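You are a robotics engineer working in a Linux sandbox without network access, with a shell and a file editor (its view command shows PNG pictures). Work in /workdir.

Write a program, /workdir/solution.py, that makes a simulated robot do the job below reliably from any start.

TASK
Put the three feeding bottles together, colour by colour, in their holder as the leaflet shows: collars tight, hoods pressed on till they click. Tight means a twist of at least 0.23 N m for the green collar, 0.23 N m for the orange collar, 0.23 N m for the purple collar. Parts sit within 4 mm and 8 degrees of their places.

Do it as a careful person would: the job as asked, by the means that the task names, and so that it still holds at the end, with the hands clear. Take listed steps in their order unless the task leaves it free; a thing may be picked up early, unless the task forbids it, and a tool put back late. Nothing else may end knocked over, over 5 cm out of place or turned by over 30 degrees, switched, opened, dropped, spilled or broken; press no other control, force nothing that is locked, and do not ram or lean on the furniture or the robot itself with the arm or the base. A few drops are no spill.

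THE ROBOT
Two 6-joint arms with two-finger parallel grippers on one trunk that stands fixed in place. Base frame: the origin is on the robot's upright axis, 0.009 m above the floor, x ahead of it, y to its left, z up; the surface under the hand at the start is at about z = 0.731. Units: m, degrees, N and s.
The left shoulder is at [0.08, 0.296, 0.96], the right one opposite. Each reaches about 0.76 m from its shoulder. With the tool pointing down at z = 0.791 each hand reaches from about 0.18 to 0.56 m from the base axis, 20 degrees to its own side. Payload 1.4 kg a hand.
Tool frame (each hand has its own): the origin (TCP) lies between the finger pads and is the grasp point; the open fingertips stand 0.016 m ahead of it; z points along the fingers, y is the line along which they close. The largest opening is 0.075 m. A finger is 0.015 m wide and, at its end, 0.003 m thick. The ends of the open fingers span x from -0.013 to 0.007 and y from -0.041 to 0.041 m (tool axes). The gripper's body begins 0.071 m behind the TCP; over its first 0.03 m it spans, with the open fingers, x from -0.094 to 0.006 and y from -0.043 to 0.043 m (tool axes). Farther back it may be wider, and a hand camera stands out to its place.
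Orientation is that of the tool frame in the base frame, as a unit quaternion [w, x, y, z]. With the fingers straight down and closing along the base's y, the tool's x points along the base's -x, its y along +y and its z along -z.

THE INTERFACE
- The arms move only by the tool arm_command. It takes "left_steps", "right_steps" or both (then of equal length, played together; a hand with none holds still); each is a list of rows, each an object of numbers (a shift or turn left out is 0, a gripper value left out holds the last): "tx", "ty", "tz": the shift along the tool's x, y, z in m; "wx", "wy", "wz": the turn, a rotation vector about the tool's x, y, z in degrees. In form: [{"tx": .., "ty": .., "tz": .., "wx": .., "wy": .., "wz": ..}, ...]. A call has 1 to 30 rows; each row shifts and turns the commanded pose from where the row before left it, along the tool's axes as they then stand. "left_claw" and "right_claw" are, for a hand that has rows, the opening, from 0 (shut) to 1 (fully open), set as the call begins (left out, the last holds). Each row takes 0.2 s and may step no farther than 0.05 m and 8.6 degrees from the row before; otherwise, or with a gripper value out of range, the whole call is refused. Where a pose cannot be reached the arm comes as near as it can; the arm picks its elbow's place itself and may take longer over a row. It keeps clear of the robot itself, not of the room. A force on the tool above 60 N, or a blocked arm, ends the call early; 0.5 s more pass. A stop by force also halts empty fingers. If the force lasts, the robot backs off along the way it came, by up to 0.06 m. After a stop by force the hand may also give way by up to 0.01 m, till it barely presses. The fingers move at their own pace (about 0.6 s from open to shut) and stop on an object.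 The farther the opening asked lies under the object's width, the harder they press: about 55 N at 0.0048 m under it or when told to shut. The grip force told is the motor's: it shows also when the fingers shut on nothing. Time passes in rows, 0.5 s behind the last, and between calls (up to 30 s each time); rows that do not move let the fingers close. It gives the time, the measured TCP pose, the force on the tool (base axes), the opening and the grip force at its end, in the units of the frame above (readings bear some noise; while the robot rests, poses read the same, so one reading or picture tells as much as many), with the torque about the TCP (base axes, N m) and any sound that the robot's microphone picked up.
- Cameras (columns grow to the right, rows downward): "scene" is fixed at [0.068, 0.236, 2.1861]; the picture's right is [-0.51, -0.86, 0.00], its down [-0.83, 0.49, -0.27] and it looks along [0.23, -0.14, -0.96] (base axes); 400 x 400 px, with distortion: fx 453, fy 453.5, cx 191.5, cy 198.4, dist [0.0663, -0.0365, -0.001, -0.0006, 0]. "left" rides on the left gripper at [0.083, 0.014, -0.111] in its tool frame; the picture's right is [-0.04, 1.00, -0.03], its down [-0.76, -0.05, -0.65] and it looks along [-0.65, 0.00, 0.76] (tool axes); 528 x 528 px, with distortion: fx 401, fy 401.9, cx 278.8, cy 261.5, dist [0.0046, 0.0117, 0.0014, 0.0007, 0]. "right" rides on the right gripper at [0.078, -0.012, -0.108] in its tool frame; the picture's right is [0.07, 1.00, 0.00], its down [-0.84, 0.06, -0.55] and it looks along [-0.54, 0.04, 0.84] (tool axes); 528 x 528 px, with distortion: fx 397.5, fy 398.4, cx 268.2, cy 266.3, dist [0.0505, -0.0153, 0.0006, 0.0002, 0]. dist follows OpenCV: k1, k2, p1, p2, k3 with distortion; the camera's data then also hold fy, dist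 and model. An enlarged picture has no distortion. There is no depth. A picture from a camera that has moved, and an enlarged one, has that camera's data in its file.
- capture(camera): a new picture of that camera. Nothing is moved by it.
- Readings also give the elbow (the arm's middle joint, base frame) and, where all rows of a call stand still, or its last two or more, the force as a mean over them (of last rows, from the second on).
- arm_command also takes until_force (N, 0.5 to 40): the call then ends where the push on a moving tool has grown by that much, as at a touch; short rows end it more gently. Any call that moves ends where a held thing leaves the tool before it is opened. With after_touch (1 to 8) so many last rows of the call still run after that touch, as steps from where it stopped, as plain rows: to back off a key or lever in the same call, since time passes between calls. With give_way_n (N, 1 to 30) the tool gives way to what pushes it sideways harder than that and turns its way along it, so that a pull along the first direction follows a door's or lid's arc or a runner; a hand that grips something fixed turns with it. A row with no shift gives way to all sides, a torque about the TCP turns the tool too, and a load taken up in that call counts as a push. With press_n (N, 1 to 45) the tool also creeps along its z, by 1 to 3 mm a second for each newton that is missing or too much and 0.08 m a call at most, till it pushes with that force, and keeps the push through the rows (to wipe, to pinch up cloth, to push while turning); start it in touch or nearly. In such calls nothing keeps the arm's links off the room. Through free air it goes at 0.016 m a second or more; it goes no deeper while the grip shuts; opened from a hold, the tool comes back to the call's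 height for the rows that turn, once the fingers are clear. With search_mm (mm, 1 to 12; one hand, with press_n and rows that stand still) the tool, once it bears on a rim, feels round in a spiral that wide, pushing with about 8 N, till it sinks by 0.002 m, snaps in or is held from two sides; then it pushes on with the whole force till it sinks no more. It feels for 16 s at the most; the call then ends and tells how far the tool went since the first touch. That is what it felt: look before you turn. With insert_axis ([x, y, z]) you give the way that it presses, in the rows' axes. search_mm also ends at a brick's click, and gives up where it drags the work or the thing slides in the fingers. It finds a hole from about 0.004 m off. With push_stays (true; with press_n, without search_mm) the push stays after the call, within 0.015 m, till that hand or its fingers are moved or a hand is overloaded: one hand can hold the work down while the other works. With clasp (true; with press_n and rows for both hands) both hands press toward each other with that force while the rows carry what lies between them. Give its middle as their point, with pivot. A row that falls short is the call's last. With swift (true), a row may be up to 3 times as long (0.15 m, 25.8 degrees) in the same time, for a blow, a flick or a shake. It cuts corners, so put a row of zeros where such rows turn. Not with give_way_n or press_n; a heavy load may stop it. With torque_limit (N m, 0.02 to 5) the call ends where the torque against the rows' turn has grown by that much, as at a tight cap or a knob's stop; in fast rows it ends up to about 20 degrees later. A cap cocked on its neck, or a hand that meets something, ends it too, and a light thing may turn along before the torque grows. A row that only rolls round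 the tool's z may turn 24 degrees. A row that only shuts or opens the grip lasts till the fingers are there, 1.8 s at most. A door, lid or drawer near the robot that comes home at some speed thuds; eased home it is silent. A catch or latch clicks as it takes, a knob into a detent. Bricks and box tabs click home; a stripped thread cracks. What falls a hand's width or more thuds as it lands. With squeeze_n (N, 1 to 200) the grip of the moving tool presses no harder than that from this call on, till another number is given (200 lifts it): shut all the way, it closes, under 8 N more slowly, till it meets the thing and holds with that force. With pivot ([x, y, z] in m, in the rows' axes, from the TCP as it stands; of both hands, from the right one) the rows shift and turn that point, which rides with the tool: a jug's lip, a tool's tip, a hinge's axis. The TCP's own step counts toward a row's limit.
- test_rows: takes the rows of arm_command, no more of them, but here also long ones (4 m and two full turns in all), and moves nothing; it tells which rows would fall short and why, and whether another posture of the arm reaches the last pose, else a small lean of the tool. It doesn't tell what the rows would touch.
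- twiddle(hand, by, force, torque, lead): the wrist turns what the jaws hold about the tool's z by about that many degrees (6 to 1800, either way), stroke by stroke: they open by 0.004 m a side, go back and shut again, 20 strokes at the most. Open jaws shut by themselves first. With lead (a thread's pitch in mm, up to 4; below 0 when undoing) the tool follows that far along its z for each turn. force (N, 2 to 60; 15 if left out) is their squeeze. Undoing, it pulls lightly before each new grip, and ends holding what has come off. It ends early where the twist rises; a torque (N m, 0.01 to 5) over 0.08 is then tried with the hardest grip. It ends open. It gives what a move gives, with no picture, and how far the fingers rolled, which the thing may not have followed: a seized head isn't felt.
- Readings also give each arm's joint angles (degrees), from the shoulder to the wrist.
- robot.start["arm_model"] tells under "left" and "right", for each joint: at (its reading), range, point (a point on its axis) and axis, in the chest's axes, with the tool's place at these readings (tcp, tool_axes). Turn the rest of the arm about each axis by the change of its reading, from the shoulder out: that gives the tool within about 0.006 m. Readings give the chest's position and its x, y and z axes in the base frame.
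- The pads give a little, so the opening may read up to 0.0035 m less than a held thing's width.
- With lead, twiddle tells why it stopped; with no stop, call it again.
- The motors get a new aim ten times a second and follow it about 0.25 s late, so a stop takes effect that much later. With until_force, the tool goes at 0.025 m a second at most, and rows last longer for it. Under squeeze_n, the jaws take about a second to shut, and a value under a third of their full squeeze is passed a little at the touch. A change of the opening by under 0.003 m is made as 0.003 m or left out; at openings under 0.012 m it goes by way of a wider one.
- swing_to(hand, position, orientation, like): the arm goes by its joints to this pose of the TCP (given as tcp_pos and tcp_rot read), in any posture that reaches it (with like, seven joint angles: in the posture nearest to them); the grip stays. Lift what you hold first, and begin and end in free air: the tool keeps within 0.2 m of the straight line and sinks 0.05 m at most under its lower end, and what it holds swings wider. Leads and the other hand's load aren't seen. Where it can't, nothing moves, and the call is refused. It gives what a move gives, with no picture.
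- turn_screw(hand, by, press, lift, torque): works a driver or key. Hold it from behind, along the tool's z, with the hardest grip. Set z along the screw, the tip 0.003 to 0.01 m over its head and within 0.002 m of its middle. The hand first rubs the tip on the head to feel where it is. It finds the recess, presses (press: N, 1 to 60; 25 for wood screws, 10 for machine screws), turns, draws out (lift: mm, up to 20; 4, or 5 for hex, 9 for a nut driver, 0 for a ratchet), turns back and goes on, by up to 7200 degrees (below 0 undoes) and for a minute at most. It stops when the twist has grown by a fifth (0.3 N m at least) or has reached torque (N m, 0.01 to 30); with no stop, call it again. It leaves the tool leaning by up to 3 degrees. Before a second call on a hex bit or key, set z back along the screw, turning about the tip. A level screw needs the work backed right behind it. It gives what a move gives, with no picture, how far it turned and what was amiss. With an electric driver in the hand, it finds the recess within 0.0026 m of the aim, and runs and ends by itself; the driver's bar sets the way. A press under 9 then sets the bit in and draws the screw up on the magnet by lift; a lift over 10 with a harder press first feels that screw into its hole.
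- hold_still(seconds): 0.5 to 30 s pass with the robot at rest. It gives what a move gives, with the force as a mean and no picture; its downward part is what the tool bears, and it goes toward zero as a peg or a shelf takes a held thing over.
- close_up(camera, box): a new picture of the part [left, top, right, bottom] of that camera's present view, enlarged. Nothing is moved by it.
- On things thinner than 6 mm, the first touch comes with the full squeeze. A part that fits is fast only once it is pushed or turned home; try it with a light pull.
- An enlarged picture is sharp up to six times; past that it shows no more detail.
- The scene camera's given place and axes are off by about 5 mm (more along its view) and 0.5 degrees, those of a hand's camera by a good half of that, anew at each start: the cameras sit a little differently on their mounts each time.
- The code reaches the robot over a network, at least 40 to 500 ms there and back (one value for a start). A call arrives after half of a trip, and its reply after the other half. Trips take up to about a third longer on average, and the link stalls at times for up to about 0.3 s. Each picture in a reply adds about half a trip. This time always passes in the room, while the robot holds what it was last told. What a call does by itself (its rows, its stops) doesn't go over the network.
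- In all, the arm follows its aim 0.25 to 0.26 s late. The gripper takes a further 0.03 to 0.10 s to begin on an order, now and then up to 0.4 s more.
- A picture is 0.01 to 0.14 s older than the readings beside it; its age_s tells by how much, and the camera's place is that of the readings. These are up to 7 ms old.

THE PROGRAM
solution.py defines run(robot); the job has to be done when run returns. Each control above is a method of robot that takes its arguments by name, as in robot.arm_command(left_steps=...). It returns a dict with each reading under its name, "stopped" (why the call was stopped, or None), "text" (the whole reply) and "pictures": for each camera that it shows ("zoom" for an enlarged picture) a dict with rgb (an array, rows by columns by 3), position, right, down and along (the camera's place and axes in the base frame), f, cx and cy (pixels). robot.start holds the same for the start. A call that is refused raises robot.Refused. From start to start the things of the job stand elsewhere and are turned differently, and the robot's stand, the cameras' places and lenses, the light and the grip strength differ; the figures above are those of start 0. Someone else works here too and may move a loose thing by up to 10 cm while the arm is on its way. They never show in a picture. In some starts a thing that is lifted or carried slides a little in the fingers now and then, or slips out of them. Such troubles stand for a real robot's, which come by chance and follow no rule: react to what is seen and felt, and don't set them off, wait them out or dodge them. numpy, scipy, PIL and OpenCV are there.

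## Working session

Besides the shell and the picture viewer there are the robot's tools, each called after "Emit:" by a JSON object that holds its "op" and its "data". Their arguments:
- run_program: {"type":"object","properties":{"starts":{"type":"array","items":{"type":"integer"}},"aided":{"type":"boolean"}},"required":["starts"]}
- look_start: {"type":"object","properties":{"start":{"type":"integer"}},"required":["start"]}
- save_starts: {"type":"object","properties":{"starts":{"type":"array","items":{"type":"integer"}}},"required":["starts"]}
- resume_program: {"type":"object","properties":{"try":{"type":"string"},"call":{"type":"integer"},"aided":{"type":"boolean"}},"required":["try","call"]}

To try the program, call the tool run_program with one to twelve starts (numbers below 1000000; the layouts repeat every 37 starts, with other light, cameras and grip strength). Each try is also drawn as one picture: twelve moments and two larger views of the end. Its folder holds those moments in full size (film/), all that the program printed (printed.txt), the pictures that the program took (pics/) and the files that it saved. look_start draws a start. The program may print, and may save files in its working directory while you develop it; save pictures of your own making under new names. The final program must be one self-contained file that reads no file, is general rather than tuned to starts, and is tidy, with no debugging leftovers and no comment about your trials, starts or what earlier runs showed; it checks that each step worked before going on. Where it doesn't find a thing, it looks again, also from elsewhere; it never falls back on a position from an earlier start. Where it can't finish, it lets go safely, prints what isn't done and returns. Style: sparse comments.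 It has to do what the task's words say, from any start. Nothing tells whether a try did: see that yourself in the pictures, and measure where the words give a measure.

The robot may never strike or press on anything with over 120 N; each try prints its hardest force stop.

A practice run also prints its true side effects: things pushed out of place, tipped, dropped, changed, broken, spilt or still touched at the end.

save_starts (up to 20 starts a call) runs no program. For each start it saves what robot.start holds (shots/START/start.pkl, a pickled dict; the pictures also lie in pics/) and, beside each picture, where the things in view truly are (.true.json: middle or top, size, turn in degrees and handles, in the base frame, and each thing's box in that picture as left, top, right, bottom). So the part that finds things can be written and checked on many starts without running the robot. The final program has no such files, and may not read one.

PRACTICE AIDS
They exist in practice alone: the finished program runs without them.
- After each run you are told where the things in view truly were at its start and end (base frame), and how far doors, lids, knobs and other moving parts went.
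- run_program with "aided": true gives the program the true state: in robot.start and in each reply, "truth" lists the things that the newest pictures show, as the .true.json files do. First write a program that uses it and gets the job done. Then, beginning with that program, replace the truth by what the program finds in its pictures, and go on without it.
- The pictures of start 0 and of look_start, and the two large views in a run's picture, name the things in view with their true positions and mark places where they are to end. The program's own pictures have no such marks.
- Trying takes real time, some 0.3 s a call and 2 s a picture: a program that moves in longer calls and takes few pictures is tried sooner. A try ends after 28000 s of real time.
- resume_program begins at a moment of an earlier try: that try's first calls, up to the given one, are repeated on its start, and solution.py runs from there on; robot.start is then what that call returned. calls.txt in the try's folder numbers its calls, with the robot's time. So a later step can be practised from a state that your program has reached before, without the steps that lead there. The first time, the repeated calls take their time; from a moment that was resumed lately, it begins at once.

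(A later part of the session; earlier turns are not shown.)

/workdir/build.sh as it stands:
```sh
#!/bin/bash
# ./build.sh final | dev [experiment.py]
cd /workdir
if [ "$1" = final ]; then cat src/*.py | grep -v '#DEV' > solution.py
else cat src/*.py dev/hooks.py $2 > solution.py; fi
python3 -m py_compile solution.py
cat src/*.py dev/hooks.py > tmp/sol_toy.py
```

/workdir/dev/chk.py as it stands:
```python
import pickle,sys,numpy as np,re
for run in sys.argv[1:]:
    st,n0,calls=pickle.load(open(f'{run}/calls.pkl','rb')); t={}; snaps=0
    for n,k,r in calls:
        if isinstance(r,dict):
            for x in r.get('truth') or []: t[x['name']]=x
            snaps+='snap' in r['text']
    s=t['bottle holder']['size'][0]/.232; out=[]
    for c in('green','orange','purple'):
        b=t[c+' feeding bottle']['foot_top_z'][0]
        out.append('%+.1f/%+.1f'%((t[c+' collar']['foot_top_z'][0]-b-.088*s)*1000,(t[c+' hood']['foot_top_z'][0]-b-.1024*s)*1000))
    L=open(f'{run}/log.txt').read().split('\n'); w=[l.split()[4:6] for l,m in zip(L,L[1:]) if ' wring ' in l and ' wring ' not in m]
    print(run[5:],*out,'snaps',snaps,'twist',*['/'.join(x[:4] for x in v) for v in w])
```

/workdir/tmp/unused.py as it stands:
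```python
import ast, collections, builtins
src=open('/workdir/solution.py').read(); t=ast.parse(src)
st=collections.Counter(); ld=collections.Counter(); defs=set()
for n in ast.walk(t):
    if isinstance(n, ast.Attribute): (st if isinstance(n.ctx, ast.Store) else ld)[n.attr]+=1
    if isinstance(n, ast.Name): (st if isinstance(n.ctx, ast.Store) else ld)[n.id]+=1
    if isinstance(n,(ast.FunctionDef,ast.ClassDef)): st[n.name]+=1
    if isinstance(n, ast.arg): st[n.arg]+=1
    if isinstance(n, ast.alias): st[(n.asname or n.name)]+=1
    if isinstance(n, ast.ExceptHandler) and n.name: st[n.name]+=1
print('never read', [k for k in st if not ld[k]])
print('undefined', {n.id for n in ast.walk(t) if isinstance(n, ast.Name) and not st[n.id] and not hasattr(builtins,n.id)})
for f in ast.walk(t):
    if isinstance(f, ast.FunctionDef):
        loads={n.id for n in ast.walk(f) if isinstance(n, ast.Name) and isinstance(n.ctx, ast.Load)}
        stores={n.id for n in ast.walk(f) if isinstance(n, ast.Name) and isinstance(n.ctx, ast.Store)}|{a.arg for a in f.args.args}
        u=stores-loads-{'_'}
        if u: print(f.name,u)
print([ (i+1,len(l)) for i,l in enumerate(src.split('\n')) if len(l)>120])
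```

Emit:
{"op": "run_program", "data": {"starts": [389,315,426,383], "aided": true}}

```text
start 389: the program ran to its end; ended at 3614 s after 1276 calls; force stops 0; side effects: none; picture: runs/055_start389/film.png
truly, at the start (base frame, m): bottle holder middle [0.594, -0.107, 0.746], turned -93.0 degrees; green feeding bottle middle [0.687, 0.084, 0.788], turned -99.0 degrees; silicone nipple middle [0.515, 0.295, 0.757], turned 101.0 degrees; orange feeding bottle middle [0.686, 0.235, 0.788], turned -4.0 degrees; silicone nipple middle [0.5, 0.209, 0.757], turned -18.0 degrees; purple feeding bottle middle [0.594, 0.172, 0.788], turned 142.0 degrees; silicone nipple middle [0.478, 0.112, 0.757], turned -18.0 degrees; green collar middle [0.402, -0.35, 0.745], turned -29.0 degrees; green hood middle [0.532, -0.39, 0.759], turned 109.0 degrees; orange collar middle [0.423, -0.42, 0.745], turned -137.0 degrees; orange hood middle [0.562, -0.323, 0.759], turned -32.0 degrees; purple collar middle [0.442, -0.483, 0.745], turned 90.0 degrees; purple hood middle [0.556, -0.48, 0.759], turned -179.0 degrees; collar tray middle [0.496, -0.407, 0.737], turned -83.0 degrees
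truly, at the end (base frame, m): bottle holder middle [0.584, -0.109, 0.746], turned -89.0 degrees; green feeding bottle middle [0.582, -0.026, 0.792], turned -148.0 degrees; silicone nipple middle [0.583, -0.109, 0.864], turned -55.0 degrees; orange feeding bottle middle [0.583, -0.109, 0.792], turned 153.0 degrees; silicone nipple middle [0.582, -0.026, 0.864], turned -101.0 degrees; purple feeding bottle middle [0.586, -0.192, 0.792], turned -30.0 degrees; silicone nipple middle [0.586, -0.192, 0.864], turned -178.0 degrees; green collar middle [0.582, -0.026, 0.844], turned 160.0 degrees; green hood middle [0.582, -0.026, 0.872], turned -143.0 degrees; orange collar middle [0.583, -0.109, 0.844], turned -25.0 degrees; orange hood middle [0.583, -0.109, 0.872], turned -19.0 degrees; purple collar middle [0.586, -0.192, 0.844], turned 177.0 degrees; purple hood middle [0.586, -0.192, 0.872], turned -147.0 degrees; collar tray middle [0.494, -0.407, 0.737], turned -83.0 degrees
the orange bottle slipped out of the right hand; looking again
the green collar is tight at 0.47 N m
the orange collar is tight at 0.44 N m
the purple collar is tight at 0.40 N m
the green hood doesn't go down into its place; looking again
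green: done
orange: done
purple: done

start 315: the program ran to its end; ended at 2443 s after 1043 calls; force stops 0; side effects: none; picture: runs/055_start315/film.png
truly, at the start (base frame, m): bottle holder middle [0.594, -0.107, 0.746], turned -93.0 degrees; green feeding bottle middle [0.687, 0.084, 0.788], turned -99.0 degrees; silicone nipple middle [0.515, 0.295, 0.757], turned 101.0 degrees; orange feeding bottle middle [0.686, 0.235, 0.788], turned -4.0 degrees; silicone nipple middle [0.5, 0.209, 0.757], turned -18.0 degrees; purple feeding bottle middle [0.594, 0.172, 0.788], turned 142.0 degrees; silicone nipple middle [0.478, 0.112, 0.757], turned -18.0 degrees; green collar middle [0.402, -0.35, 0.745], turned -29.0 degrees; green hood middle [0.532, -0.39, 0.759], turned 109.0 degrees; orange collar middle [0.423, -0.42, 0.745], turned -137.0 degrees; orange hood middle [0.562, -0.323, 0.759], turned -32.0 degrees; purple collar middle [0.442, -0.483, 0.745], turned 90.0 degrees; purple hood middle [0.556, -0.48, 0.759], turned -179.0 degrees; collar tray middle [0.496, -0.407, 0.737], turned -83.0 degrees
truly, at the end (base frame, m): bottle holder middle [0.59, -0.108, 0.746], turned -91.0 degrees; green feeding bottle middle [0.591, -0.024, 0.792], turned 174.0 degrees; orange feeding bottle middle [0.59, -0.108, 0.792], turned -151.0 degrees; purple feeding bottle middle [0.589, -0.191, 0.792], turned 6.0 degrees; silicone nipple middle [0.59, -0.191, 0.864], turned -147.0 degrees; green collar middle [0.591, -0.024, 0.844], turned 127.0 degrees; green hood middle [0.591, -0.024, 0.872], turned 139.0 degrees; orange collar middle [0.59, -0.108, 0.844], turned -27.0 degrees; orange hood middle [0.59, -0.108, 0.872], turned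 -9.0 degrees; purple collar middle [0.589, -0.191, 0.844], turned -144.0 degrees; purple hood middle [0.589, -0.191, 0.872], turned -148.0 degrees; collar tray middle [0.494, -0.407, 0.737], turned -83.0 degrees
the green collar is tight at 0.51 N m
the orange collar is tight at 0.52 N m
the purple collar is tight at 0.52 N m
green: done
orange: done
purple: done

start 426: the program ran to its end; ended at 2491 s after 1043 calls; force stops 0; side effects: none; picture: runs/055_start426/film.png
truly, at the start (base frame, m): bottle holder middle [0.594, -0.107, 0.746], turned -93.0 degrees; green feeding bottle middle [0.687, 0.084, 0.788], turned -99.0 degrees; silicone nipple middle [0.515, 0.295, 0.757], turned 101.0 degrees; orange feeding bottle middle [0.686, 0.235, 0.788], turned -4.0 degrees; silicone nipple middle [0.5, 0.209, 0.757], turned -18.0 degrees; purple feeding bottle middle [0.594, 0.172, 0.788], turned 142.0 degrees; silicone nipple middle [0.478, 0.112, 0.757], turned -18.0 degrees; green collar middle [0.402, -0.35, 0.745], turned -29.0 degrees; green hood middle [0.532, -0.39, 0.759], turned 109.0 degrees; orange collar middle [0.423, -0.42, 0.745], turned -137.0 degrees; orange hood middle [0.562, -0.323, 0.759], turned -32.0 degrees; purple collar middle [0.442, -0.483, 0.745], turned 90.0 degrees; purple hood middle [0.556, -0.48, 0.759], turned -179.0 degrees; collar tray middle [0.496, -0.407, 0.737], turned -83.0 degrees
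truly, at the end (base frame, m): bottle holder middle [0.593, -0.108, 0.746], turned -92.0 degrees; green feeding bottle middle [0.597, -0.024, 0.792], turned -164.0 degrees; orange feeding bottle middle [0.594, -0.108, 0.792], turned -145.0 degrees; purple feeding bottle middle [0.591, -0.191, 0.792], turned 16.0 degrees; silicone nipple middle [0.59, -0.192, 0.864], turned -143.0 degrees; green collar middle [0.597, -0.024, 0.844], turned 154.0 degrees; green hood middle [0.597, -0.024, 0.872], turned 148.0 degrees; orange collar middle [0.594, -0.108, 0.844], turned -15.0 degrees; orange hood middle [0.594, -0.108, 0.872], turned 11.0 degrees; purple collar middle [0.591, -0.191, 0.844], turned -137.0 degrees; purple hood middle [0.591, -0.191, 0.872], turned -147.0 degrees; collar tray middle [0.494, -0.407, 0.737], turned -83.0 degrees
the green collar is tight at 0.39 N m
the orange collar is tight at 0.55 N m
the purple collar is tight at 0.40 N m
green: done
orange: done
purple: done

start 383: the program ran to its end; ended at 1671 s after 738 calls; force stops 0; side effects: none; picture: runs/055_start383/film.png
truly, at the start (base frame, m): bottle holder middle [0.431, 0.141, 0.765], turned -86.0 degrees; green feeding bottle middle [0.383, 0.43, 0.806], turned 18.0 degrees; silicone nipple middle [0.273, 0.487, 0.775], turned 64.0 degrees; orange feeding bottle middle [0.472, 0.364, 0.806], turned -115.0 degrees; silicone nipple middle [0.287, 0.384, 0.775], turned 65.0 degrees; purple feeding bottle middle [0.453, 0.497, 0.806], turned -12.0 degrees; silicone nipple middle [0.301, 0.332, 0.775], turned 64.0 degrees; green collar middle [0.388, -0.247, 0.764], turned -114.0 degrees; green hood middle [0.432, -0.074, 0.777], turned 22.0 degrees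; orange collar middle [0.322, -0.094, 0.764], turned 153.0 degrees; orange hood middle [0.477, -0.13, 0.777], turned -36.0 degrees; purple collar middle [0.35, -0.165, 0.764], turned 59.0 degrees; purple hood middle [0.484, -0.216, 0.777], turned -167.0 degrees; collar tray middle [0.412, -0.168, 0.756], turned -72.0 degrees; bottle tray middle [0.367, 0.425, 0.756], turned -86.0 degrees; bottle set leaflet middle [0.694, 0.151, 0.882], turned -85.0 degrees
truly, at the end (base frame, m): bottle holder middle [0.431, 0.141, 0.765], turned -86.0 degrees; green feeding bottle middle [0.426, 0.221, 0.81], turned -112.0 degrees; orange feeding bottle middle [0.432, 0.141, 0.81], turned 109.0 degrees; purple feeding bottle middle [0.437, 0.06, 0.81], turned 175.0 degrees; green collar middle [0.426, 0.221, 0.86], turned 122.0 degrees; green hood middle [0.426, 0.221, 0.887], turned 65.0 degrees; orange collar middle [0.432, 0.141, 0.86], turned -27.0 degrees; orange hood middle [0.432, 0.141, 0.887], turned -43.0 degrees; purple collar middle [0.437, 0.06, 0.86], turned -156.0 degrees; purple hood middle [0.437, 0.06, 0.887], turned -135.0 degrees; bottle tray middle [0.367, 0.425, 0.756], turned -86.0 degrees; collar tray middle [0.412, -0.168, 0.756], turned -72.0 degrees
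the green collar is tight at 0.39 N m
the orange collar is tight at 0.43 N m
the purple collar is tight at 0.41 N m
green: done
orange: done
purple: done
```

```bash
cd /workdir && python3 dev/chk.py runs/055_*; ./build.sh final && python3 tmp/unused.py | head -2; python3 tmp/unused.py | tail -1; cp solution.py tmp/final_v4.py; rm -rf tmp/src_v10; cp -r src tmp/src_v10; diff tmp/final_v3.py solution.py; grep -c -E "truth|log\(|pickle" solution.py
```

```text
055_start315 -0.4/-0.9 -0.4/-0.9 -0.4/-0.9 snaps 3 twist 0.54/0.50 0.64/0.51 0.62/0.52
055_start383 -0.4/-0.4 -0.4/-0.4 -0.4/-0.4 snaps 3 twist 0.46/0.39 0.57/0.42 0.54/0.41
055_start389 -0.4/-0.9 -0.4/-0.9 -0.4/-0.9 snaps 3 twist 0.52/0.46 0.44/0.43 0.52/0.40
055_start426 -0.4/-0.9 -0.4/-0.9 -0.4/-0.9 snaps 3 twist 0.43/0.38 0.62/0.54 0.49/0.39
never read ['run', '__init__', '__str__', '_']
undefined set()
[]
1070c1070
<         for path in self.routes(arm, arm.cal.joints(T) - arm.droop):
---
>         for path in self.routes(arm, np.clip(arm.cal.joints(T) - arm.droop, LOW - SPARE, HIGH + SPARE)):
1282c1282
<         for turn, tilt in ((-40, 10), (40, 10), (0, 35), (0, -5)):
---
>         for turn, tilt in np.roll([(-40, 10), (40, 10), (0, 35), (0, -5)], -max(self.troubles - 1, 0), 0):
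1293a1294,1297
>         (view, weaker), (other, better) = sorted(sights, key=lambda s: s[1].quality)
>         again = self.likeliest(view, thing, other.placed(better.T), riders)
>         if again.quality > weaker.quality:
>             sights = [(view, again), (other, better)]
1317c1321,1322
<         if thing.level == HOLDER and self.examine(self.viewer(last), thing, thing.T, riders):
---
>         perched = any(flat(last, stack[0].p) < 0.03 for stack in self.stacks)
>         if perched and self.examine(self.viewer(last), thing, thing.T, riders):
1649c1654
<         if cost > 9:
---
>         if cost > (7 if thing.kind == "nipple" else 9):
1694,1695c1699,1701
<         """Lays a nipple into a bottle's mouth without pushing it; tells whether it went in."""
<         inside = arm.stoop(T, arm.load.T[:3, 3], 0.015) < HOW["nipple"].proud
---
>         """Lays a nipple into a bottle's mouth without pushing it; tells whether it went in without skidding."""
>         foot = arm.load.T[:3, 3]
>         inside = arm.stoop(T, foot, 0.015) < HOW["nipple"].proud and flat(apply(arm.tool, foot), apply(T, foot)) < 0.002
1736,1737c1742,1746
<         side = arm.tool[:3, 1] * [1, 1, 0]
<         for out, aside in ((0, 0), (-1.5, 0), (1.5, 0), (0, 2), (0, -2))[:5 if thing.kind == "nipple" else 2]:
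---
>         side, shifts = arm.tool[:3, 1] * [1, 1, 0], [(0, 0), (-1.5, 0)]
>         if thing.kind == "nipple":
>             # On the rim the soft wrist lets a nipple skid outward, so a second attempt is aimed a little short.
>             shifts = np.array(shifts + [(-3, 0), (2, 0), (0, 2), (0, -2)]) - [min(self.troubles, 1.5), 0]
>         for out, aside in shifts:
3
```

```bash
cd /workdir && grep -n -E "truth|log\(|pickle" solution.py
```

```text
226:    return np.log(rgb + 12) @ np.float32(KEYS[colour])
271:        K = cv2.GaussianBlur(keyed(self.img, colour) if colour else np.log(self.img + 12), (0, 0), 2.5 if colour else 2)
429:        dark = np.log(cv2.GaussianBlur(self.img, (0, 0), 0.7).max(2) + 15)
```

Emit:
{"op": "run_program", "data": {"starts": [446,449,452,455,458,461,464,467,470,473,476,479]}}

```text
start 446: the program ran to its end; ended at 2183 s after 876 calls; force stops 0; side effects: none; picture: runs/056_start446/film.png
truly, at the start (base frame, m): bottle holder middle [0.544, 0.084, 0.753], turned -97.0 degrees; green feeding bottle middle [0.628, 0.469, 0.795], turned 12.0 degrees; silicone nipple middle [0.437, 0.462, 0.764], turned -91.0 degrees; orange feeding bottle middle [0.552, 0.382, 0.795], turned 28.0 degrees; silicone nipple middle [0.443, 0.361, 0.764], turned 113.0 degrees; purple feeding bottle middle [0.604, 0.289, 0.795], turned 70.0 degrees; silicone nipple middle [0.428, 0.272, 0.764], turned -45.0 degrees; green collar middle [0.445, -0.131, 0.752], turned 147.0 degrees; green hood middle [0.543, -0.303, 0.766], turned 95.0 degrees; orange collar middle [0.413, -0.286, 0.752], turned -144.0 degrees; orange hood middle [0.556, -0.234, 0.766], turned 79.0 degrees; purple collar middle [0.43, -0.207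, 0.752], turned -123.0 degrees; purple hood middle [0.531, -0.165, 0.766], turned -122.0 degrees; bottle tray middle [0.531, 0.375, 0.744], turned -92.0 degrees; collar tray middle [0.483, -0.228, 0.744], turned -97.0 degrees
truly, at the end (base frame, m): bottle holder middle [0.543, 0.085, 0.753], turned -97.0 degrees; green feeding bottle middle [0.553, 0.169, 0.8], turned -160.0 degrees; orange feeding bottle middle [0.544, 0.085, 0.8], turned -102.0 degrees; purple feeding bottle middle [0.532, 0.001, 0.8], turned -58.0 degrees; green collar middle [0.553, 0.169, 0.851], turned -178.0 degrees; green hood middle [0.553, 0.169, 0.88], turned -145.0 degrees; orange collar middle [0.544, 0.085, 0.851], turned -12.0 degrees; orange hood middle [0.544, 0.085, 0.88], turned 80.0 degrees; purple collar middle [0.532, 0.001, 0.851], turned -64.0 degrees; purple hood middle [0.532, 0.001, 0.88], turned -106.0 degrees; bottle tray middle [0.531, 0.375, 0.744], turned -92.0 degrees; collar tray middle [0.483, -0.228, 0.744], turned -97.0 degrees
the green collar is tight at 0.46 N m
the orange collar is tight at 0.51 N m
the purple collar is tight at 0.57 N m
the purple hood isn't where it was; looking again
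green: done
orange: done
purple: done

start 449: the program ran to its end; ended at 1807 s after 777 calls; force stops 0; side effects: none; picture: runs/056_start449/film.png
truly, at the start (base frame, m): bottle holder middle [0.407, -0.147, 0.751], turned -103.0 degrees; green feeding bottle middle [0.502, 0.065, 0.789], turned -175.0 degrees; silicone nipple middle [0.385, 0.215, 0.761], turned 131.0 degrees; orange feeding bottle middle [0.571, 0.199, 0.789], turned 170.0 degrees; silicone nipple middle [0.382, 0.161, 0.761], turned -77.0 degrees; purple feeding bottle middle [0.458, 0.135, 0.789], turned 7.0 degrees; silicone nipple middle [0.361, 0.07, 0.761], turned 161.0 degrees; green collar middle [0.264, -0.418, 0.75], turned -32.0 degrees; green hood middle [0.36, -0.35, 0.763], turned -111.0 degrees; orange collar middle [0.267, -0.321, 0.75], turned -39.0 degrees; orange hood middle [0.339, -0.527, 0.763], turned -10.0 degrees; purple collar middle [0.258, -0.479, 0.75], turned -162.0 degrees; purple hood middle [0.378, -0.432, 0.763], turned 24.0 degrees; collar tray middle [0.307, -0.427, 0.743], turned -101.0 degrees; bottle tray middle [0.445, 0.151, 0.743], turned -103.0 degrees; bottle set leaflet middle [0.671, -0.217, 0.869], turned -105.0 degrees
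truly, at the end (base frame, m): bottle holder middle [0.407, -0.148, 0.751], turned -103.0 degrees; green feeding bottle middle [0.424, -0.075, 0.793], turned -164.0 degrees; silicone nipple middle [0.424, -0.075, 0.858], turned 168.0 degrees; orange feeding bottle middle [0.407, -0.147, 0.793], turned 52.0 degrees; purple feeding bottle middle [0.389, -0.221, 0.793], turned -35.0 degrees; green hood middle [0.424, -0.075, 0.866], turned -80.0 degrees; orange collar middle [0.407, -0.147, 0.84], turned 68.0 degrees; orange hood middle [0.407, -0.147, 0.866], turned 82.0 degrees; purple collar middle [0.389, -0.221, 0.84], turned -24.0 degrees; purple hood middle [0.389, -0.221, 0.866], turned 98.0 degrees; collar tray middle [0.307, -0.427, 0.743], turned -101.0 degrees; bottle tray middle [0.445, 0.151, 0.743], turned -103.0 degrees
the orange bottle slipped out of the left hand; looking again
the green collar is tight at 0.37 N m
the orange collar is tight at 0.39 N m
the purple collar is tight at 0.40 N m
green: done
orange: done
purple: done

start 452: the program ran to its end; ended at 1981 s after 810 calls; force stops 0; side effects: none; picture: runs/056_start452/film.png
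truly, at the start (base frame, m): bottle holder middle [0.486, 0.075, 0.754], turned -88.0 degrees; green feeding bottle middle [0.489, 0.303, 0.794], turned 89.0 degrees; silicone nipple middle [0.298, 0.431, 0.764], turned -88.0 degrees; orange feeding bottle middle [0.439, 0.372, 0.794], turned 103.0 degrees; silicone nipple middle [0.31, 0.359, 0.764], turned -57.0 degrees; purple feeding bottle middle [0.466, 0.474, 0.794], turned -46.0 degrees; silicone nipple middle [0.318, 0.277, 0.764], turned 108.0 degrees; green collar middle [0.433, -0.197, 0.754], turned -29.0 degrees; green hood middle [0.547, -0.225, 0.766], turned 1.0 degrees; orange collar middle [0.43, -0.325, 0.754], turned -1.0 degrees; orange hood middle [0.551, -0.123, 0.766], turned -168.0 degrees; purple collar middle [0.395, -0.144, 0.754], turned -115.0 degrees; purple hood middle [0.544, -0.288, 0.766], turned 152.0 degrees; bottle tray middle [0.396, 0.381, 0.746], turned -84.0 degrees; collar tray middle [0.491, -0.218, 0.746], turned -82.0 degrees
truly, at the end (base frame, m): bottle holder middle [0.484, 0.076, 0.754], turned -89.0 degrees; green feeding bottle middle [0.483, 0.153, 0.797], turned -35.0 degrees; orange feeding bottle middle [0.485, 0.076, 0.797], turned -26.0 degrees; purple feeding bottle middle [0.485, -0.003, 0.797], turned 168.0 degrees; green collar middle [0.483, 0.153, 0.845], turned -1.0 degrees; green hood middle [0.483, 0.153, 0.872], turned 104.0 degrees; orange collar middle [0.485, 0.076, 0.845], turned 69.0 degrees; orange hood middle [0.485, 0.076, 0.872], turned -150.0 degrees; purple collar middle [0.485, -0.003, 0.845], turned -96.0 degrees; purple hood middle [0.485, -0.003, 0.872], turned -176.0 degrees; bottle tray middle [0.396, 0.381, 0.746],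 turned -84.0 degrees; collar tray middle [0.491, -0.216, 0.746], turned -83.0 degrees
the green collar is tight at 0.40 N m
the orange collar is tight at 0.38 N m
the purple collar is tight at 0.45 N m
green: done
orange: done
purple: done

start 455: the program ran to its end; ended at 1955 s after 729 calls; force stops 0; side effects: none; picture: runs/056_start455/film.png
truly, at the start (base frame, m): bottle holder middle [0.454, 0.209, 0.75], turned -77.0 degrees; green feeding bottle middle [0.38, 0.481, 0.788], turned -10.0 degrees; silicone nipple middle [0.275, 0.539, 0.76], turned -97.0 degrees; orange feeding bottle middle [0.444, 0.576, 0.788], turned 38.0 degrees; silicone nipple middle [0.26, 0.486, 0.76], turned 24.0 degrees; purple feeding bottle middle [0.456, 0.425, 0.788], turned -129.0 degrees; silicone nipple middle [0.286, 0.416, 0.76], turned 38.0 degrees; green collar middle [0.43, -0.211, 0.749], turned 169.0 degrees; green hood middle [0.517, -0.003, 0.762], turned 154.0 degrees; orange collar middle [0.397, -0.026, 0.749], turned 71.0 degrees; orange hood middle [0.543, -0.177, 0.762], turned -31.0 degrees; purple collar middle [0.414, -0.142, 0.749], turned -77.0 degrees; purple hood middle [0.53, -0.079, 0.762], turned -68.0 degrees; collar tray middle [0.478, -0.108, 0.742], turned -77.0 degrees; bottle tray middle [0.349, 0.497, 0.742], turned -78.0 degrees
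truly, at the end (base frame, m): bottle holder middle [0.454, 0.209, 0.75], turned -77.0 degrees; green feeding bottle middle [0.437, 0.283, 0.792], turned -143.0 degrees; orange feeding bottle middle [0.453, 0.209, 0.792], turned -124.0 degrees; purple feeding bottle middle [0.471, 0.134, 0.792], turned 43.0 degrees; green collar middle [0.437, 0.283, 0.839], turned -15.0 degrees; green hood middle [0.437, 0.283, 0.865], turned -165.0 degrees; orange collar middle [0.453, 0.209, 0.839], turned -119.0 degrees; orange hood middle [0.453, 0.209, 0.865], turned 21.0 degrees; purple collar middle [0.471, 0.134, 0.839], turned 16.0 degrees; purple hood middle [0.471, 0.134, 0.865], turned -73.0 degrees; bottle tray middle [0.349, 0.497, 0.742], turned -78.0 degrees
the green collar is tight at 0.38 N m
the orange collar is tight at 0.40 N m
the purple collar is tight at 0.37 N m
green: done
orange: done
purple: done

start 458: the program ran to its end; ended at 1719 s after 698 calls; force stops 0; side effects: none; picture: runs/056_start458/film.png
truly, at the start (base frame, m): bottle holder middle [0.443, 0.114, 0.755], turned -72.0 degrees; green feeding bottle middle [0.429, 0.488, 0.797], turned -176.0 degrees; orange feeding bottle middle [0.45, 0.379, 0.797], turned -55.0 degrees; silicone nipple middle [0.298, 0.394, 0.766], turned -26.0 degrees; purple feeding bottle middle [0.392, 0.427, 0.797], turned -178.0 degrees; silicone nipple middle [0.283, 0.34, 0.766], turned 71.0 degrees; green collar middle [0.423, -0.109, 0.754], turned 161.0 degrees; green hood middle [0.553, -0.142, 0.768], turned 2.0 degrees; orange collar middle [0.418, -0.195, 0.754], turned 33.0 degrees; orange hood middle [0.563, -0.224, 0.768], turned 42.0 degrees; purple collar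 middle [0.439, -0.278, 0.754], turned 88.0 degrees; purple hood middle [0.51, -0.064, 0.768], turned 53.0 degrees; bottle tray middle [0.348, 0.426, 0.746], turned -83.0 degrees; collar tray middle [0.48, -0.178, 0.746], turned -78.0 degrees; bottle set leaflet middle [0.684, 0.181, 0.872], turned -79.0 degrees
truly, at the end (base frame, m): bottle holder middle [0.443, 0.114, 0.755], turned -72.0 degrees; green feeding bottle middle [0.419, 0.193, 0.801], turned 1.0 degrees; orange feeding bottle middle [0.444, 0.114, 0.801], turned -139.0 degrees; purple feeding bottle middle [0.468, 0.035, 0.801], turned 78.0 degrees; green collar middle [0.419, 0.193, 0.851], turned -177.0 degrees; green hood middle [0.419, 0.193, 0.88], turned 27.0 degrees; orange collar middle [0.444, 0.114, 0.851], turned 168.0 degrees; orange hood middle [0.444, 0.114, 0.88], turned 91.0 degrees; purple collar middle [0.468, 0.035, 0.851], turned -144.0 degrees; purple hood middle [0.468, 0.035, 0.88], turned 65.0 degrees; bottle tray middle [0.348, 0.426, 0.746], turned -83.0 degrees; collar tray middle [0.48, -0.178, 0.746], turned -78.0 degrees
the green collar is tight at 0.48 N m
the orange collar is tight at 0.50 N m
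the purple collar is tight at 0.46 N m
green: done
orange: done
purple: done

start 461: the program ran to its end; ended at 3490 s after 1493 calls; force stops 0; side effects: feed tray b was pushed out of place; picture: runs/056_start461/film.png
truly, at the start (base frame, m): bottle holder middle [0.542, 0.084, 0.754], turned -76.0 degrees; green feeding bottle middle [0.502, 0.479, 0.791], turned -179.0 degrees; silicone nipple middle [0.337, 0.419, 0.763], turned 179.0 degrees; orange feeding bottle middle [0.559, 0.312, 0.791], turned -98.0 degrees; silicone nipple middle [0.345, 0.331, 0.763], turned 119.0 degrees; purple feeding bottle middle [0.447, 0.383, 0.791], turned 83.0 degrees; silicone nipple middle [0.398, 0.267, 0.763], turned 59.0 degrees; green collar middle [0.568, -0.302, 0.753], turned 66.0 degrees; green hood middle [0.628, -0.213, 0.765], turned -112.0 degrees; orange collar middle [0.525, -0.254, 0.753], turned 69.0 degrees; orange hood middle [0.67, -0.302, 0.765], turned 100.0 degrees; purple collar middle [0.538, -0.162, 0.753], turned -33.0 degrees; purple hood middle [0.609, -0.153, 0.765], turned -45.0 degrees; bottle tray middle [0.436, 0.361, 0.746], turned -76.0 degrees
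truly, at the end (base frame, m): bottle holder middle [0.545, 0.083, 0.754], turned -75.0 degrees; green feeding bottle middle [0.526, 0.153, 0.794], turned 45.0 degrees; silicone nipple middle [0.545, 0.083, 0.857], turned -18.0 degrees; orange feeding bottle middle [0.545, 0.083, 0.794], turned 96.0 degrees; purple feeding bottle middle [0.564, 0.013, 0.794], turned -104.0 degrees; silicone nipple middle [0.564, 0.013, 0.857], turned -113.0 degrees; green collar middle [0.526, 0.153, 0.839], turned -137.0 degrees; green hood middle [0.526, 0.153, 0.865], turned -41.0 degrees; orange collar middle [0.545, 0.083, 0.839], turned 179.0 degrees; orange hood middle [0.793, -0.158, 0.765], turned 151.0 degrees; purple collar middle [0.564, 0.013, 0.839], turned 46.0 degrees; purple hood middle [0.63, -0.132, 0.765], turned -18.0 degrees; bottle tray middle [0.436, 0.361, 0.746], turned -76.0 degrees
the purple collar wasn't gripped right; looking again
the purple collar wasn't gripped right; looking again
the purple collar wasn't gripped right; looking again
the green collar is tight at 0.42 N m
the orange collar is tight at 0.44 N m
the purple collar is tight at 0.39 N m
the green hood isn't where it was; looking again
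the orange hood isn't where it was; looking again
the orange hood can't be found; looking again
the orange hood can't be found; looking again
the orange hood can't be found; looking again
the orange hood can't be found; looking again
the orange hood can't be stood up; looking again
the orange hood can't be found; looking again
green: done
orange: not done, its hood isn't on
purple: not done, its hood isn't on

start 464: the program ran to its end; ended at 2137 s after 854 calls; force stops 0; side effects: none; picture: runs/056_start464/film.png
truly, at the start (base frame, m): bottle holder middle [0.525, 0.218, 0.751], turned -74.0 degrees; green feeding bottle middle [0.498, 0.6, 0.789], turned 129.0 degrees; silicone nipple middle [0.32, 0.571, 0.76], turned -2.0 degrees; orange feeding bottle middle [0.511, 0.45, 0.789], turned 165.0 degrees; silicone nipple middle [0.316, 0.473, 0.76], turned -170.0 degrees; purple feeding bottle middle [0.422, 0.53, 0.789], turned -130.0 degrees; silicone nipple middle [0.336, 0.425, 0.76], turned 41.0 degrees; green collar middle [0.47, -0.098, 0.749], turned 3.0 degrees; green hood middle [0.644, -0.114, 0.762], turned -175.0 degrees; orange collar middle [0.46, -0.006, 0.749], turned 9.0 degrees; orange hood middle [0.587, -0.058, 0.762], turned 100.0 degrees; purple collar middle [0.511, -0.156, 0.749], turned -166.0 degrees; purple hood middle [0.579, 0.022, 0.762], turned -15.0 degrees; collar tray middle [0.55, -0.067, 0.742], turned -77.0 degrees; bottle tray middle [0.397, 0.513, 0.742], turned -76.0 degrees
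truly, at the end (base frame, m): bottle holder middle [0.524, 0.217, 0.751], turned -74.0 degrees; green feeding bottle middle [0.503, 0.291, 0.793], turned 145.0 degrees; orange feeding bottle middle [0.525, 0.217, 0.793], turned 145.0 degrees; purple feeding bottle middle [0.546, 0.143, 0.793], turned 129.0 degrees; green collar middle [0.503, 0.291, 0.841], turned 155.0 degrees; green hood middle [0.503, 0.291, 0.867], turned -131.0 degrees; orange collar middle [0.525, 0.217, 0.841], turned 73.0 degrees; orange hood middle [0.525, 0.217, 0.867], turned 104.0 degrees; purple collar middle [0.546, 0.143, 0.841], turned -101.0 degrees; purple hood middle [0.546, 0.143, 0.867], turned -16.0 degrees; bottle tray middle [0.397, 0.513, 0.742], turned -76.0 degrees
the green collar is tight at 0.45 N m
the orange collar is tight at 0.40 N m
the purple collar is tight at 0.42 N m
green: done
orange: done
purple: done

start 467: the program ran to its end; ended at 1670 s after 693 calls; force stops 0; side effects: none; picture: runs/056_start467/film.png
truly, at the start (base frame, m): bottle holder middle [0.41, -0.075, 0.763], turned -131.0 degrees; green feeding bottle middle [0.508, 0.122, 0.802], turned -80.0 degrees; silicone nipple middle [0.364, 0.308, 0.773], turned 124.0 degrees; orange feeding bottle middle [0.465, 0.214, 0.802], turned -75.0 degrees; silicone nipple middle [0.353, 0.237, 0.773], turned -110.0 degrees; purple feeding bottle middle [0.554, 0.269, 0.802], turned -160.0 degrees; silicone nipple middle [0.348, 0.115, 0.773], turned -115.0 degrees; green collar middle [0.223, -0.428, 0.762], turned 108.0 degrees; green hood middle [0.361, -0.453, 0.775], turned 131.0 degrees; orange collar middle [0.285, -0.289, 0.762], turned -61.0 degrees;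 orange hood middle [0.399, -0.302, 0.775], turned -151.0 degrees; purple collar middle [0.26, -0.352, 0.762], turned -11.0 degrees; purple hood middle [0.355, -0.388, 0.775], turned 121.0 degrees; collar tray middle [0.307, -0.391, 0.755], turned -104.0 degrees; bottle tray middle [0.443, 0.211, 0.755], turned -102.0 degrees; bottle set leaflet middle [0.675, -0.134, 0.881], turned -98.0 degrees
truly, at the end (base frame, m): bottle holder middle [0.412, -0.075, 0.763], turned -131.0 degrees; green feeding bottle middle [0.463, -0.017, 0.806], turned 170.0 degrees; silicone nipple middle [0.411, -0.075, 0.871], turned -14.0 degrees; orange feeding bottle middle [0.412, -0.075, 0.806], turned 164.0 degrees; silicone nipple middle [0.462, -0.017, 0.871], turned 131.0 degrees; purple feeding bottle middle [0.362, -0.133, 0.806], turned 58.0 degrees; green collar middle [0.463, -0.017, 0.853], turned -120.0 degrees; green hood middle [0.463, -0.017, 0.879], turned -148.0 degrees; orange collar middle [0.412, -0.075, 0.853], turned 74.0 degrees; orange hood middle [0.412, -0.075, 0.879], turned -118.0 degrees; purple collar middle [0.362, -0.133, 0.853], turned 176.0 degrees; purple hood middle [0.362, -0.133, 0.879], turned 166.0 degrees; collar tray middle [0.307, -0.391, 0.755], turned -104.0 degrees; bottle tray middle [0.443, 0.211, 0.755], turned -102.0 degrees
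the green collar is tight at 0.44 N m
the orange collar is tight at 0.47 N m
the purple collar is tight at 0.39 N m
green: done
orange: done
purple: done

start 470: the program ran to its end; ended at 1718 s after 713 calls; force stops 0; side effects: none; picture: runs/056_start470/film.png
truly, at the start (base frame, m): bottle holder middle [0.437, -0.045, 0.764], turned -101.0 degrees; green feeding bottle middle [0.505, 0.18, 0.804], turned -133.0 degrees; silicone nipple middle [0.334, 0.293, 0.773], turned -122.0 degrees; orange feeding bottle middle [0.441, 0.256, 0.804], turned 78.0 degrees; silicone nipple middle [0.339, 0.229, 0.773], turned -115.0 degrees; purple feeding bottle middle [0.504, 0.323, 0.804], turned -144.0 degrees; silicone nipple middle [0.329, 0.172, 0.773], turned 161.0 degrees; green hood middle [0.449, -0.356, 0.776], turned -155.0 degrees; orange collar middle [0.298, -0.379, 0.762], turned 150.0 degrees; orange hood middle [0.428, -0.26, 0.776], turned -165.0 degrees; purple collar middle [0.312, -0.293, 0.762], turned -31.0 degrees; purple hood middle [0.444, -0.437, 0.776], turned 135.0 degrees; collar tray middle [0.383, -0.363, 0.754], turned -79.0 degrees; bottle tray middle [0.413, 0.247, 0.754], turned -93.0 degrees; bottle set leaflet middle [0.699, -0.073, 0.881], turned -95.0 degrees
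truly, at the end (base frame, m): bottle holder middle [0.435, -0.043, 0.764], turned -102.0 degrees; green feeding bottle middle [0.452, 0.037, 0.808], turned 110.0 degrees; orange feeding bottle middle [0.436, -0.043, 0.808], turned 3.0 degrees; purple feeding bottle middle [0.419, -0.121, 0.808], turned 89.0 degrees; green collar middle [0.452, 0.037, 0.858], turned 95.0 degrees; green hood middle [0.452, 0.037, 0.885], turned -106.0 degrees; orange collar middle [0.436, -0.043, 0.858], turned -79.0 degrees; orange hood middle [0.436, -0.043, 0.885], turned -127.0 degrees; purple collar middle [0.419, -0.121, 0.858], turned 35.0 degrees; purple hood middle [0.419, -0.121, 0.885], turned -158.0 degrees; collar tray middle [0.383, -0.363, 0.754], turned -79.0 degrees; bottle tray middle [0.413, 0.247, 0.754], turned -93.0 degrees
the green collar is tight at 0.39 N m
the orange collar is tight at 0.41 N m
the purple collar is tight at 0.52 N m
green: done
orange: done
purple: done

start 473: the program ran to its end; ended at 1854 s after 794 calls; force stops 0; side effects: none; picture: runs/056_start473/film.png
truly, at the start (base frame, m): bottle holder middle [0.458, -0.007, 0.762], turned -83.0 degrees; green feeding bottle middle [0.447, 0.394, 0.803], turned -176.0 degrees; silicone nipple middle [0.276, 0.336, 0.772], turned 150.0 degrees; orange feeding bottle middle [0.471, 0.237, 0.803], turned 46.0 degrees; silicone nipple middle [0.291, 0.248, 0.772], turned -113.0 degrees; purple feeding bottle middle [0.409, 0.298, 0.803], turned 72.0 degrees; silicone nipple middle [0.298, 0.179, 0.772], turned -118.0 degrees; green collar middle [0.39, -0.317, 0.761], turned 22.0 degrees; green hood middle [0.521, -0.217, 0.774], turned 10.0 degrees; orange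 collar middle [0.428, -0.38, 0.761], turned 143.0 degrees; orange hood middle [0.519, -0.37, 0.774], turned -94.0 degrees; purple collar middle [0.4, -0.252, 0.761], turned -158.0 degrees; purple hood middle [0.502, -0.301, 0.774], turned 124.0 degrees; bottle tray middle [0.376, 0.286, 0.753], turned -82.0 degrees; collar tray middle [0.464, -0.313, 0.753], turned -82.0 degrees
truly, at the end (base frame, m): bottle holder middle [0.459, -0.005, 0.762], turned -83.0 degrees; green feeding bottle middle [0.449, 0.077, 0.808], turned 62.0 degrees; orange feeding bottle middle [0.459, -0.005, 0.808], turned -99.0 degrees; purple feeding bottle middle [0.469, -0.087, 0.808], turned -50.0 degrees; green collar middle [0.449, 0.077, 0.859], turned -89.0 degrees; green hood middle [0.449, 0.077, 0.887], turned 33.0 degrees; orange collar middle [0.459, -0.005, 0.859], turned -69.0 degrees; orange hood middle [0.459, -0.005, 0.887], turned -9.0 degrees; purple collar middle [0.469, -0.087, 0.859], turned -25.0 degrees; purple hood middle [0.469, -0.087, 0.887], turned 141.0 degrees; bottle tray middle [0.376, 0.286, 0.753], turned -82.0 degrees; collar tray middle [0.464, -0.313, 0.753], turned -82.0 degrees
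the green bottle isn't where it was; looking again
the green collar is tight at 0.40 N m
the orange collar is tight at 0.41 N m
the purple collar is tight at 0.42 N m
green: done
orange: done
purple: done

start 476: the program ran to its end; ended at 2011 s after 846 calls; force stops 0; side effects: none; picture: runs/056_start476/film.png
truly, at the start (base frame, m): bottle holder middle [0.483, 0.161, 0.755], turned -72.0 degrees; green feeding bottle middle [0.454, 0.496, 0.796], turned -114.0 degrees; silicone nipple middle [0.252, 0.472, 0.766], turned -25.0 degrees; orange feeding bottle middle [0.363, 0.443, 0.796], turned -173.0 degrees; silicone nipple middle [0.269, 0.392, 0.766], turned -62.0 degrees; purple feeding bottle middle [0.489, 0.359, 0.796], turned 147.0 degrees; silicone nipple middle [0.313, 0.337, 0.766], turned -45.0 degrees; green collar middle [0.492, -0.235, 0.755], turned -142.0 degrees; green hood middle [0.554, -0.058, 0.768], turned -110.0 degrees; orange collar middle [0.446, -0.095, 0.755], turned -19.0 degrees; orange hood middle [0.565, -0.221, 0.768], turned 91.0 degrees; purple collar middle [0.437, -0.171, 0.755], turned 142.0 degrees; purple hood middle [0.546, -0.142, 0.768], turned 111.0 degrees; bottle tray middle [0.361, 0.428, 0.747], turned -76.0 degrees; collar tray middle [0.514, -0.166, 0.747], turned -77.0 degrees
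truly, at the end (base frame, m): bottle holder middle [0.483, 0.16, 0.755], turned -72.0 degrees; green feeding bottle middle [0.459, 0.237, 0.8], turned -132.0 degrees; orange feeding bottle middle [0.484, 0.161, 0.8], turned 136.0 degrees; purple feeding bottle middle [0.508, 0.083, 0.8], turned 54.0 degrees; green collar middle [0.459, 0.237, 0.85], turned 26.0 degrees; green hood middle [0.459, 0.237, 0.878], turned -87.0 degrees; orange collar middle [0.484, 0.161, 0.85], turned 50.0 degrees; orange hood middle [0.484, 0.161, 0.878], turned 129.0 degrees; purple collar middle [0.508, 0.083, 0.85], turned 145.0 degrees; purple hood middle [0.508, 0.083, 0.878], turned 127.0 degrees; bottle tray middle [0.361, 0.428, 0.747], turned -76.0 degrees
the nipple doesn't seem to sit right; looking again
the green collar is tight at 0.40 N m
the orange collar is tight at 0.42 N m
the purple collar is tight at 0.43 N m
the purple hood isn't where it was; looking again
green: done
orange: done
purple: done

start 479: the program ran to its end; ended at 2074 s after 889 calls; force stops 0; side effects: none; picture: runs/056_start479/film.png
truly, at the start (base frame, m): bottle holder middle [0.556, 0.003, 0.746], turned -100.0 degrees; green feeding bottle middle [0.658, 0.354, 0.783], turned 103.0 degrees; silicone nipple middle [0.526, 0.372, 0.755], turned -159.0 degrees; orange feeding bottle middle [0.586, 0.312, 0.783], turned -10.0 degrees; silicone nipple middle [0.52, 0.301, 0.755], turned -62.0 degrees; purple feeding bottle middle [0.637, 0.202, 0.783], turned 86.0 degrees; silicone nipple middle [0.483, 0.25, 0.755], turned -121.0 degrees; green collar middle [0.439, -0.198, 0.744], turned -108.0 degrees; green hood middle [0.491, -0.361, 0.757], turned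 -177.0 degrees; orange collar middle [0.391, -0.275, 0.744], turned -62.0 degrees; orange hood middle [0.534, -0.302, 0.757], turned 47.0 degrees; purple collar middle [0.37, -0.34, 0.744], turned 108.0 degrees; purple hood middle [0.515, -0.22, 0.757], turned 168.0 degrees; collar tray middle [0.464, -0.292, 0.737], turned -105.0 degrees; bottle tray middle [0.573, 0.3, 0.737], turned -100.0 degrees
truly, at the end (base frame, m): bottle holder middle [0.556, 0.004, 0.746], turned -99.0 degrees; green feeding bottle middle [0.569, 0.079, 0.787], turned -80.0 degrees; orange feeding bottle middle [0.557, 0.004, 0.787], turned -159.0 degrees; purple feeding bottle middle [0.545, -0.071, 0.787], turned -29.0 degrees; green collar middle [0.569, 0.079, 0.834], turned -16.0 degrees; green hood middle [0.569, 0.079, 0.86], turned -121.0 degrees; orange collar middle [0.557, 0.004, 0.834], turned 46.0 degrees; orange hood middle [0.557, 0.004, 0.86], turned 91.0 degrees; purple collar middle [0.545, -0.071, 0.834], turned -93.0 degrees; purple hood middle [0.545, -0.071, 0.86], turned -177.0 degrees; collar tray middle [0.464, -0.292, 0.737], turned -105.0 degrees; bottle tray middle [0.573, 0.3, 0.737], turned -100.0 degrees
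the green collar is tight at 0.39 N m
the orange collar is tight at 0.41 N m
the purple collar is tight at 0.46 N m
green: done
orange: done
purple: done
```

View /workdir/runs/056_start461/film.png

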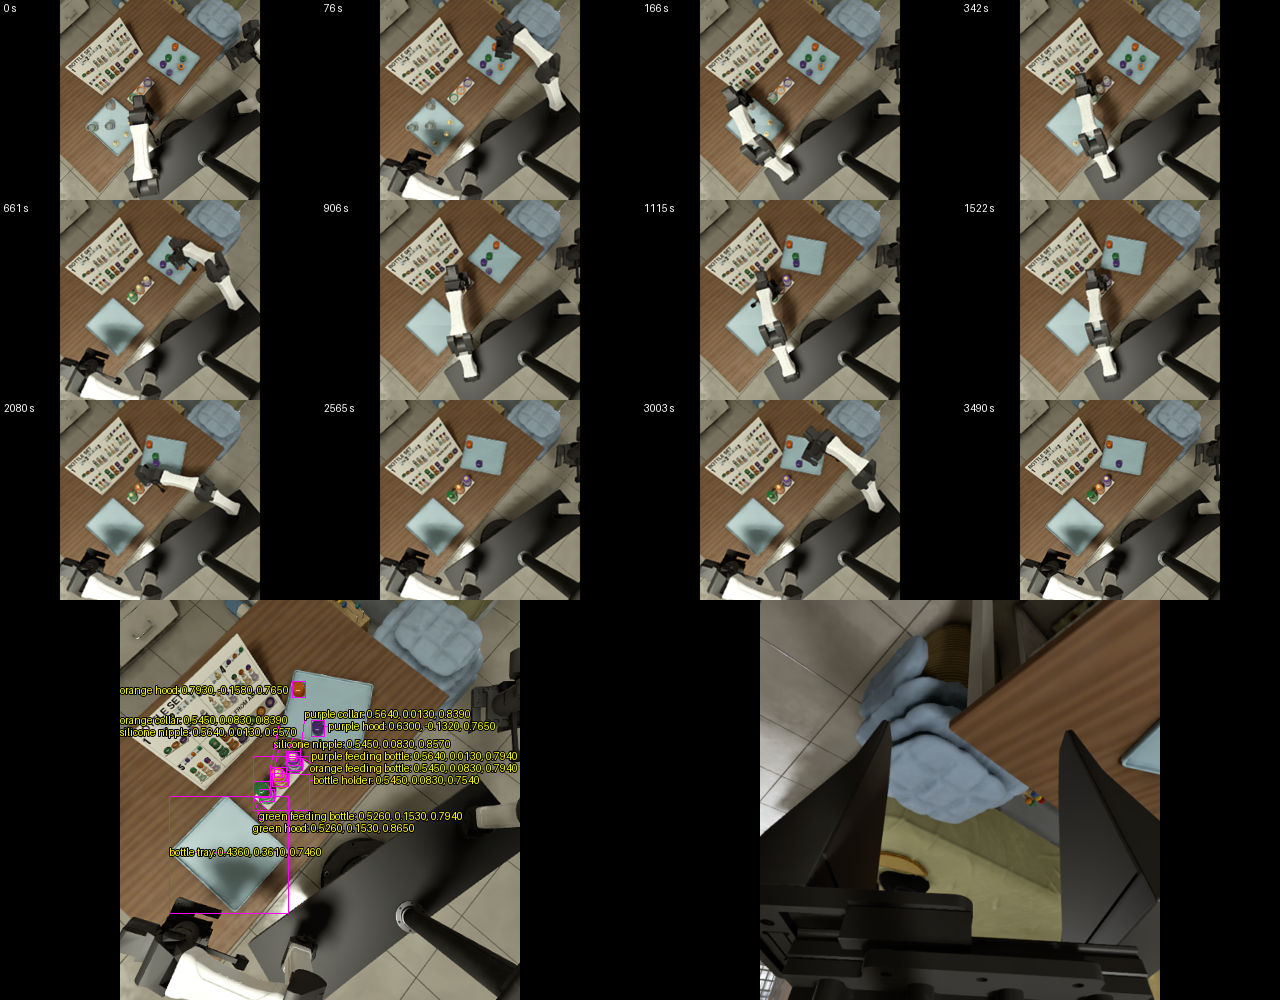

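```bash
cd /workdir; cmp solution.py runs/056_start461/solution.py && echo same; ls runs/056_start461/pics | grep png | sort -n | head -190 | tr '\n' ' ' | sed 's/.png//g; s/_right/R/g; s/_left/L/g'
```

```text
same
000L 000R 000_scene 005L 009L 013L 016L 020L 024L 027L 032L 036L 039L 046R 050R 053R 057R 060R 064R 068R 072R 076R 084L 087L 096L 109L 111L 116L 118L 129L 141L 144L 148L 150L 160L 163L 177L 179L 184L 186L 194L 206L 208L 213L 215L 224L 234L 236L 240L 243L 250L 261L 263L 270R 272R 297R 304L 306L 317L 327L 330L 336R 338R 361R 367L 369L 383L 394L 396L 402R 404R 420L 423L 426L 432R 434R 455L 458L 462L 468R 470R 488L 491L 494L 500R 502R 515R 518R 530R 532R 539L 586L 590L 594L 596L 602L 625L 635L 637L 641L 794L 798L 802L 804L 814L 838L 847L 849L 855R 989R 995L 1002R 1004R 1011R 1028R 1038R 1040R 1044R 1047R 1055L 1058L 1061L 1066R 1069R 1072R 1075R 1078R 1082R 1085R 1089R 1116R 1122L 1124L 1137L 1152L 1154L 1160R 1163R 1171L 1174L 1177L 1182R 1185R 1188R 1191R 1194R 1197R 1200R 1203R 1206R 1209R 1212R 1215R 1218R 1221R 1224R 1227R 1235L 1238L 1241L 1246R 1249R 1252R 1255R 1258R 1261R 1264R 1267R 1270R 1273R 1276R 1279R 1282R 1285R 1288R 1291R 1294R 1298R 1301R 1304R 1307R 1310R 1313R 1316R 1323L 1326L 1329L 1334R 1337R 1340R 
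```

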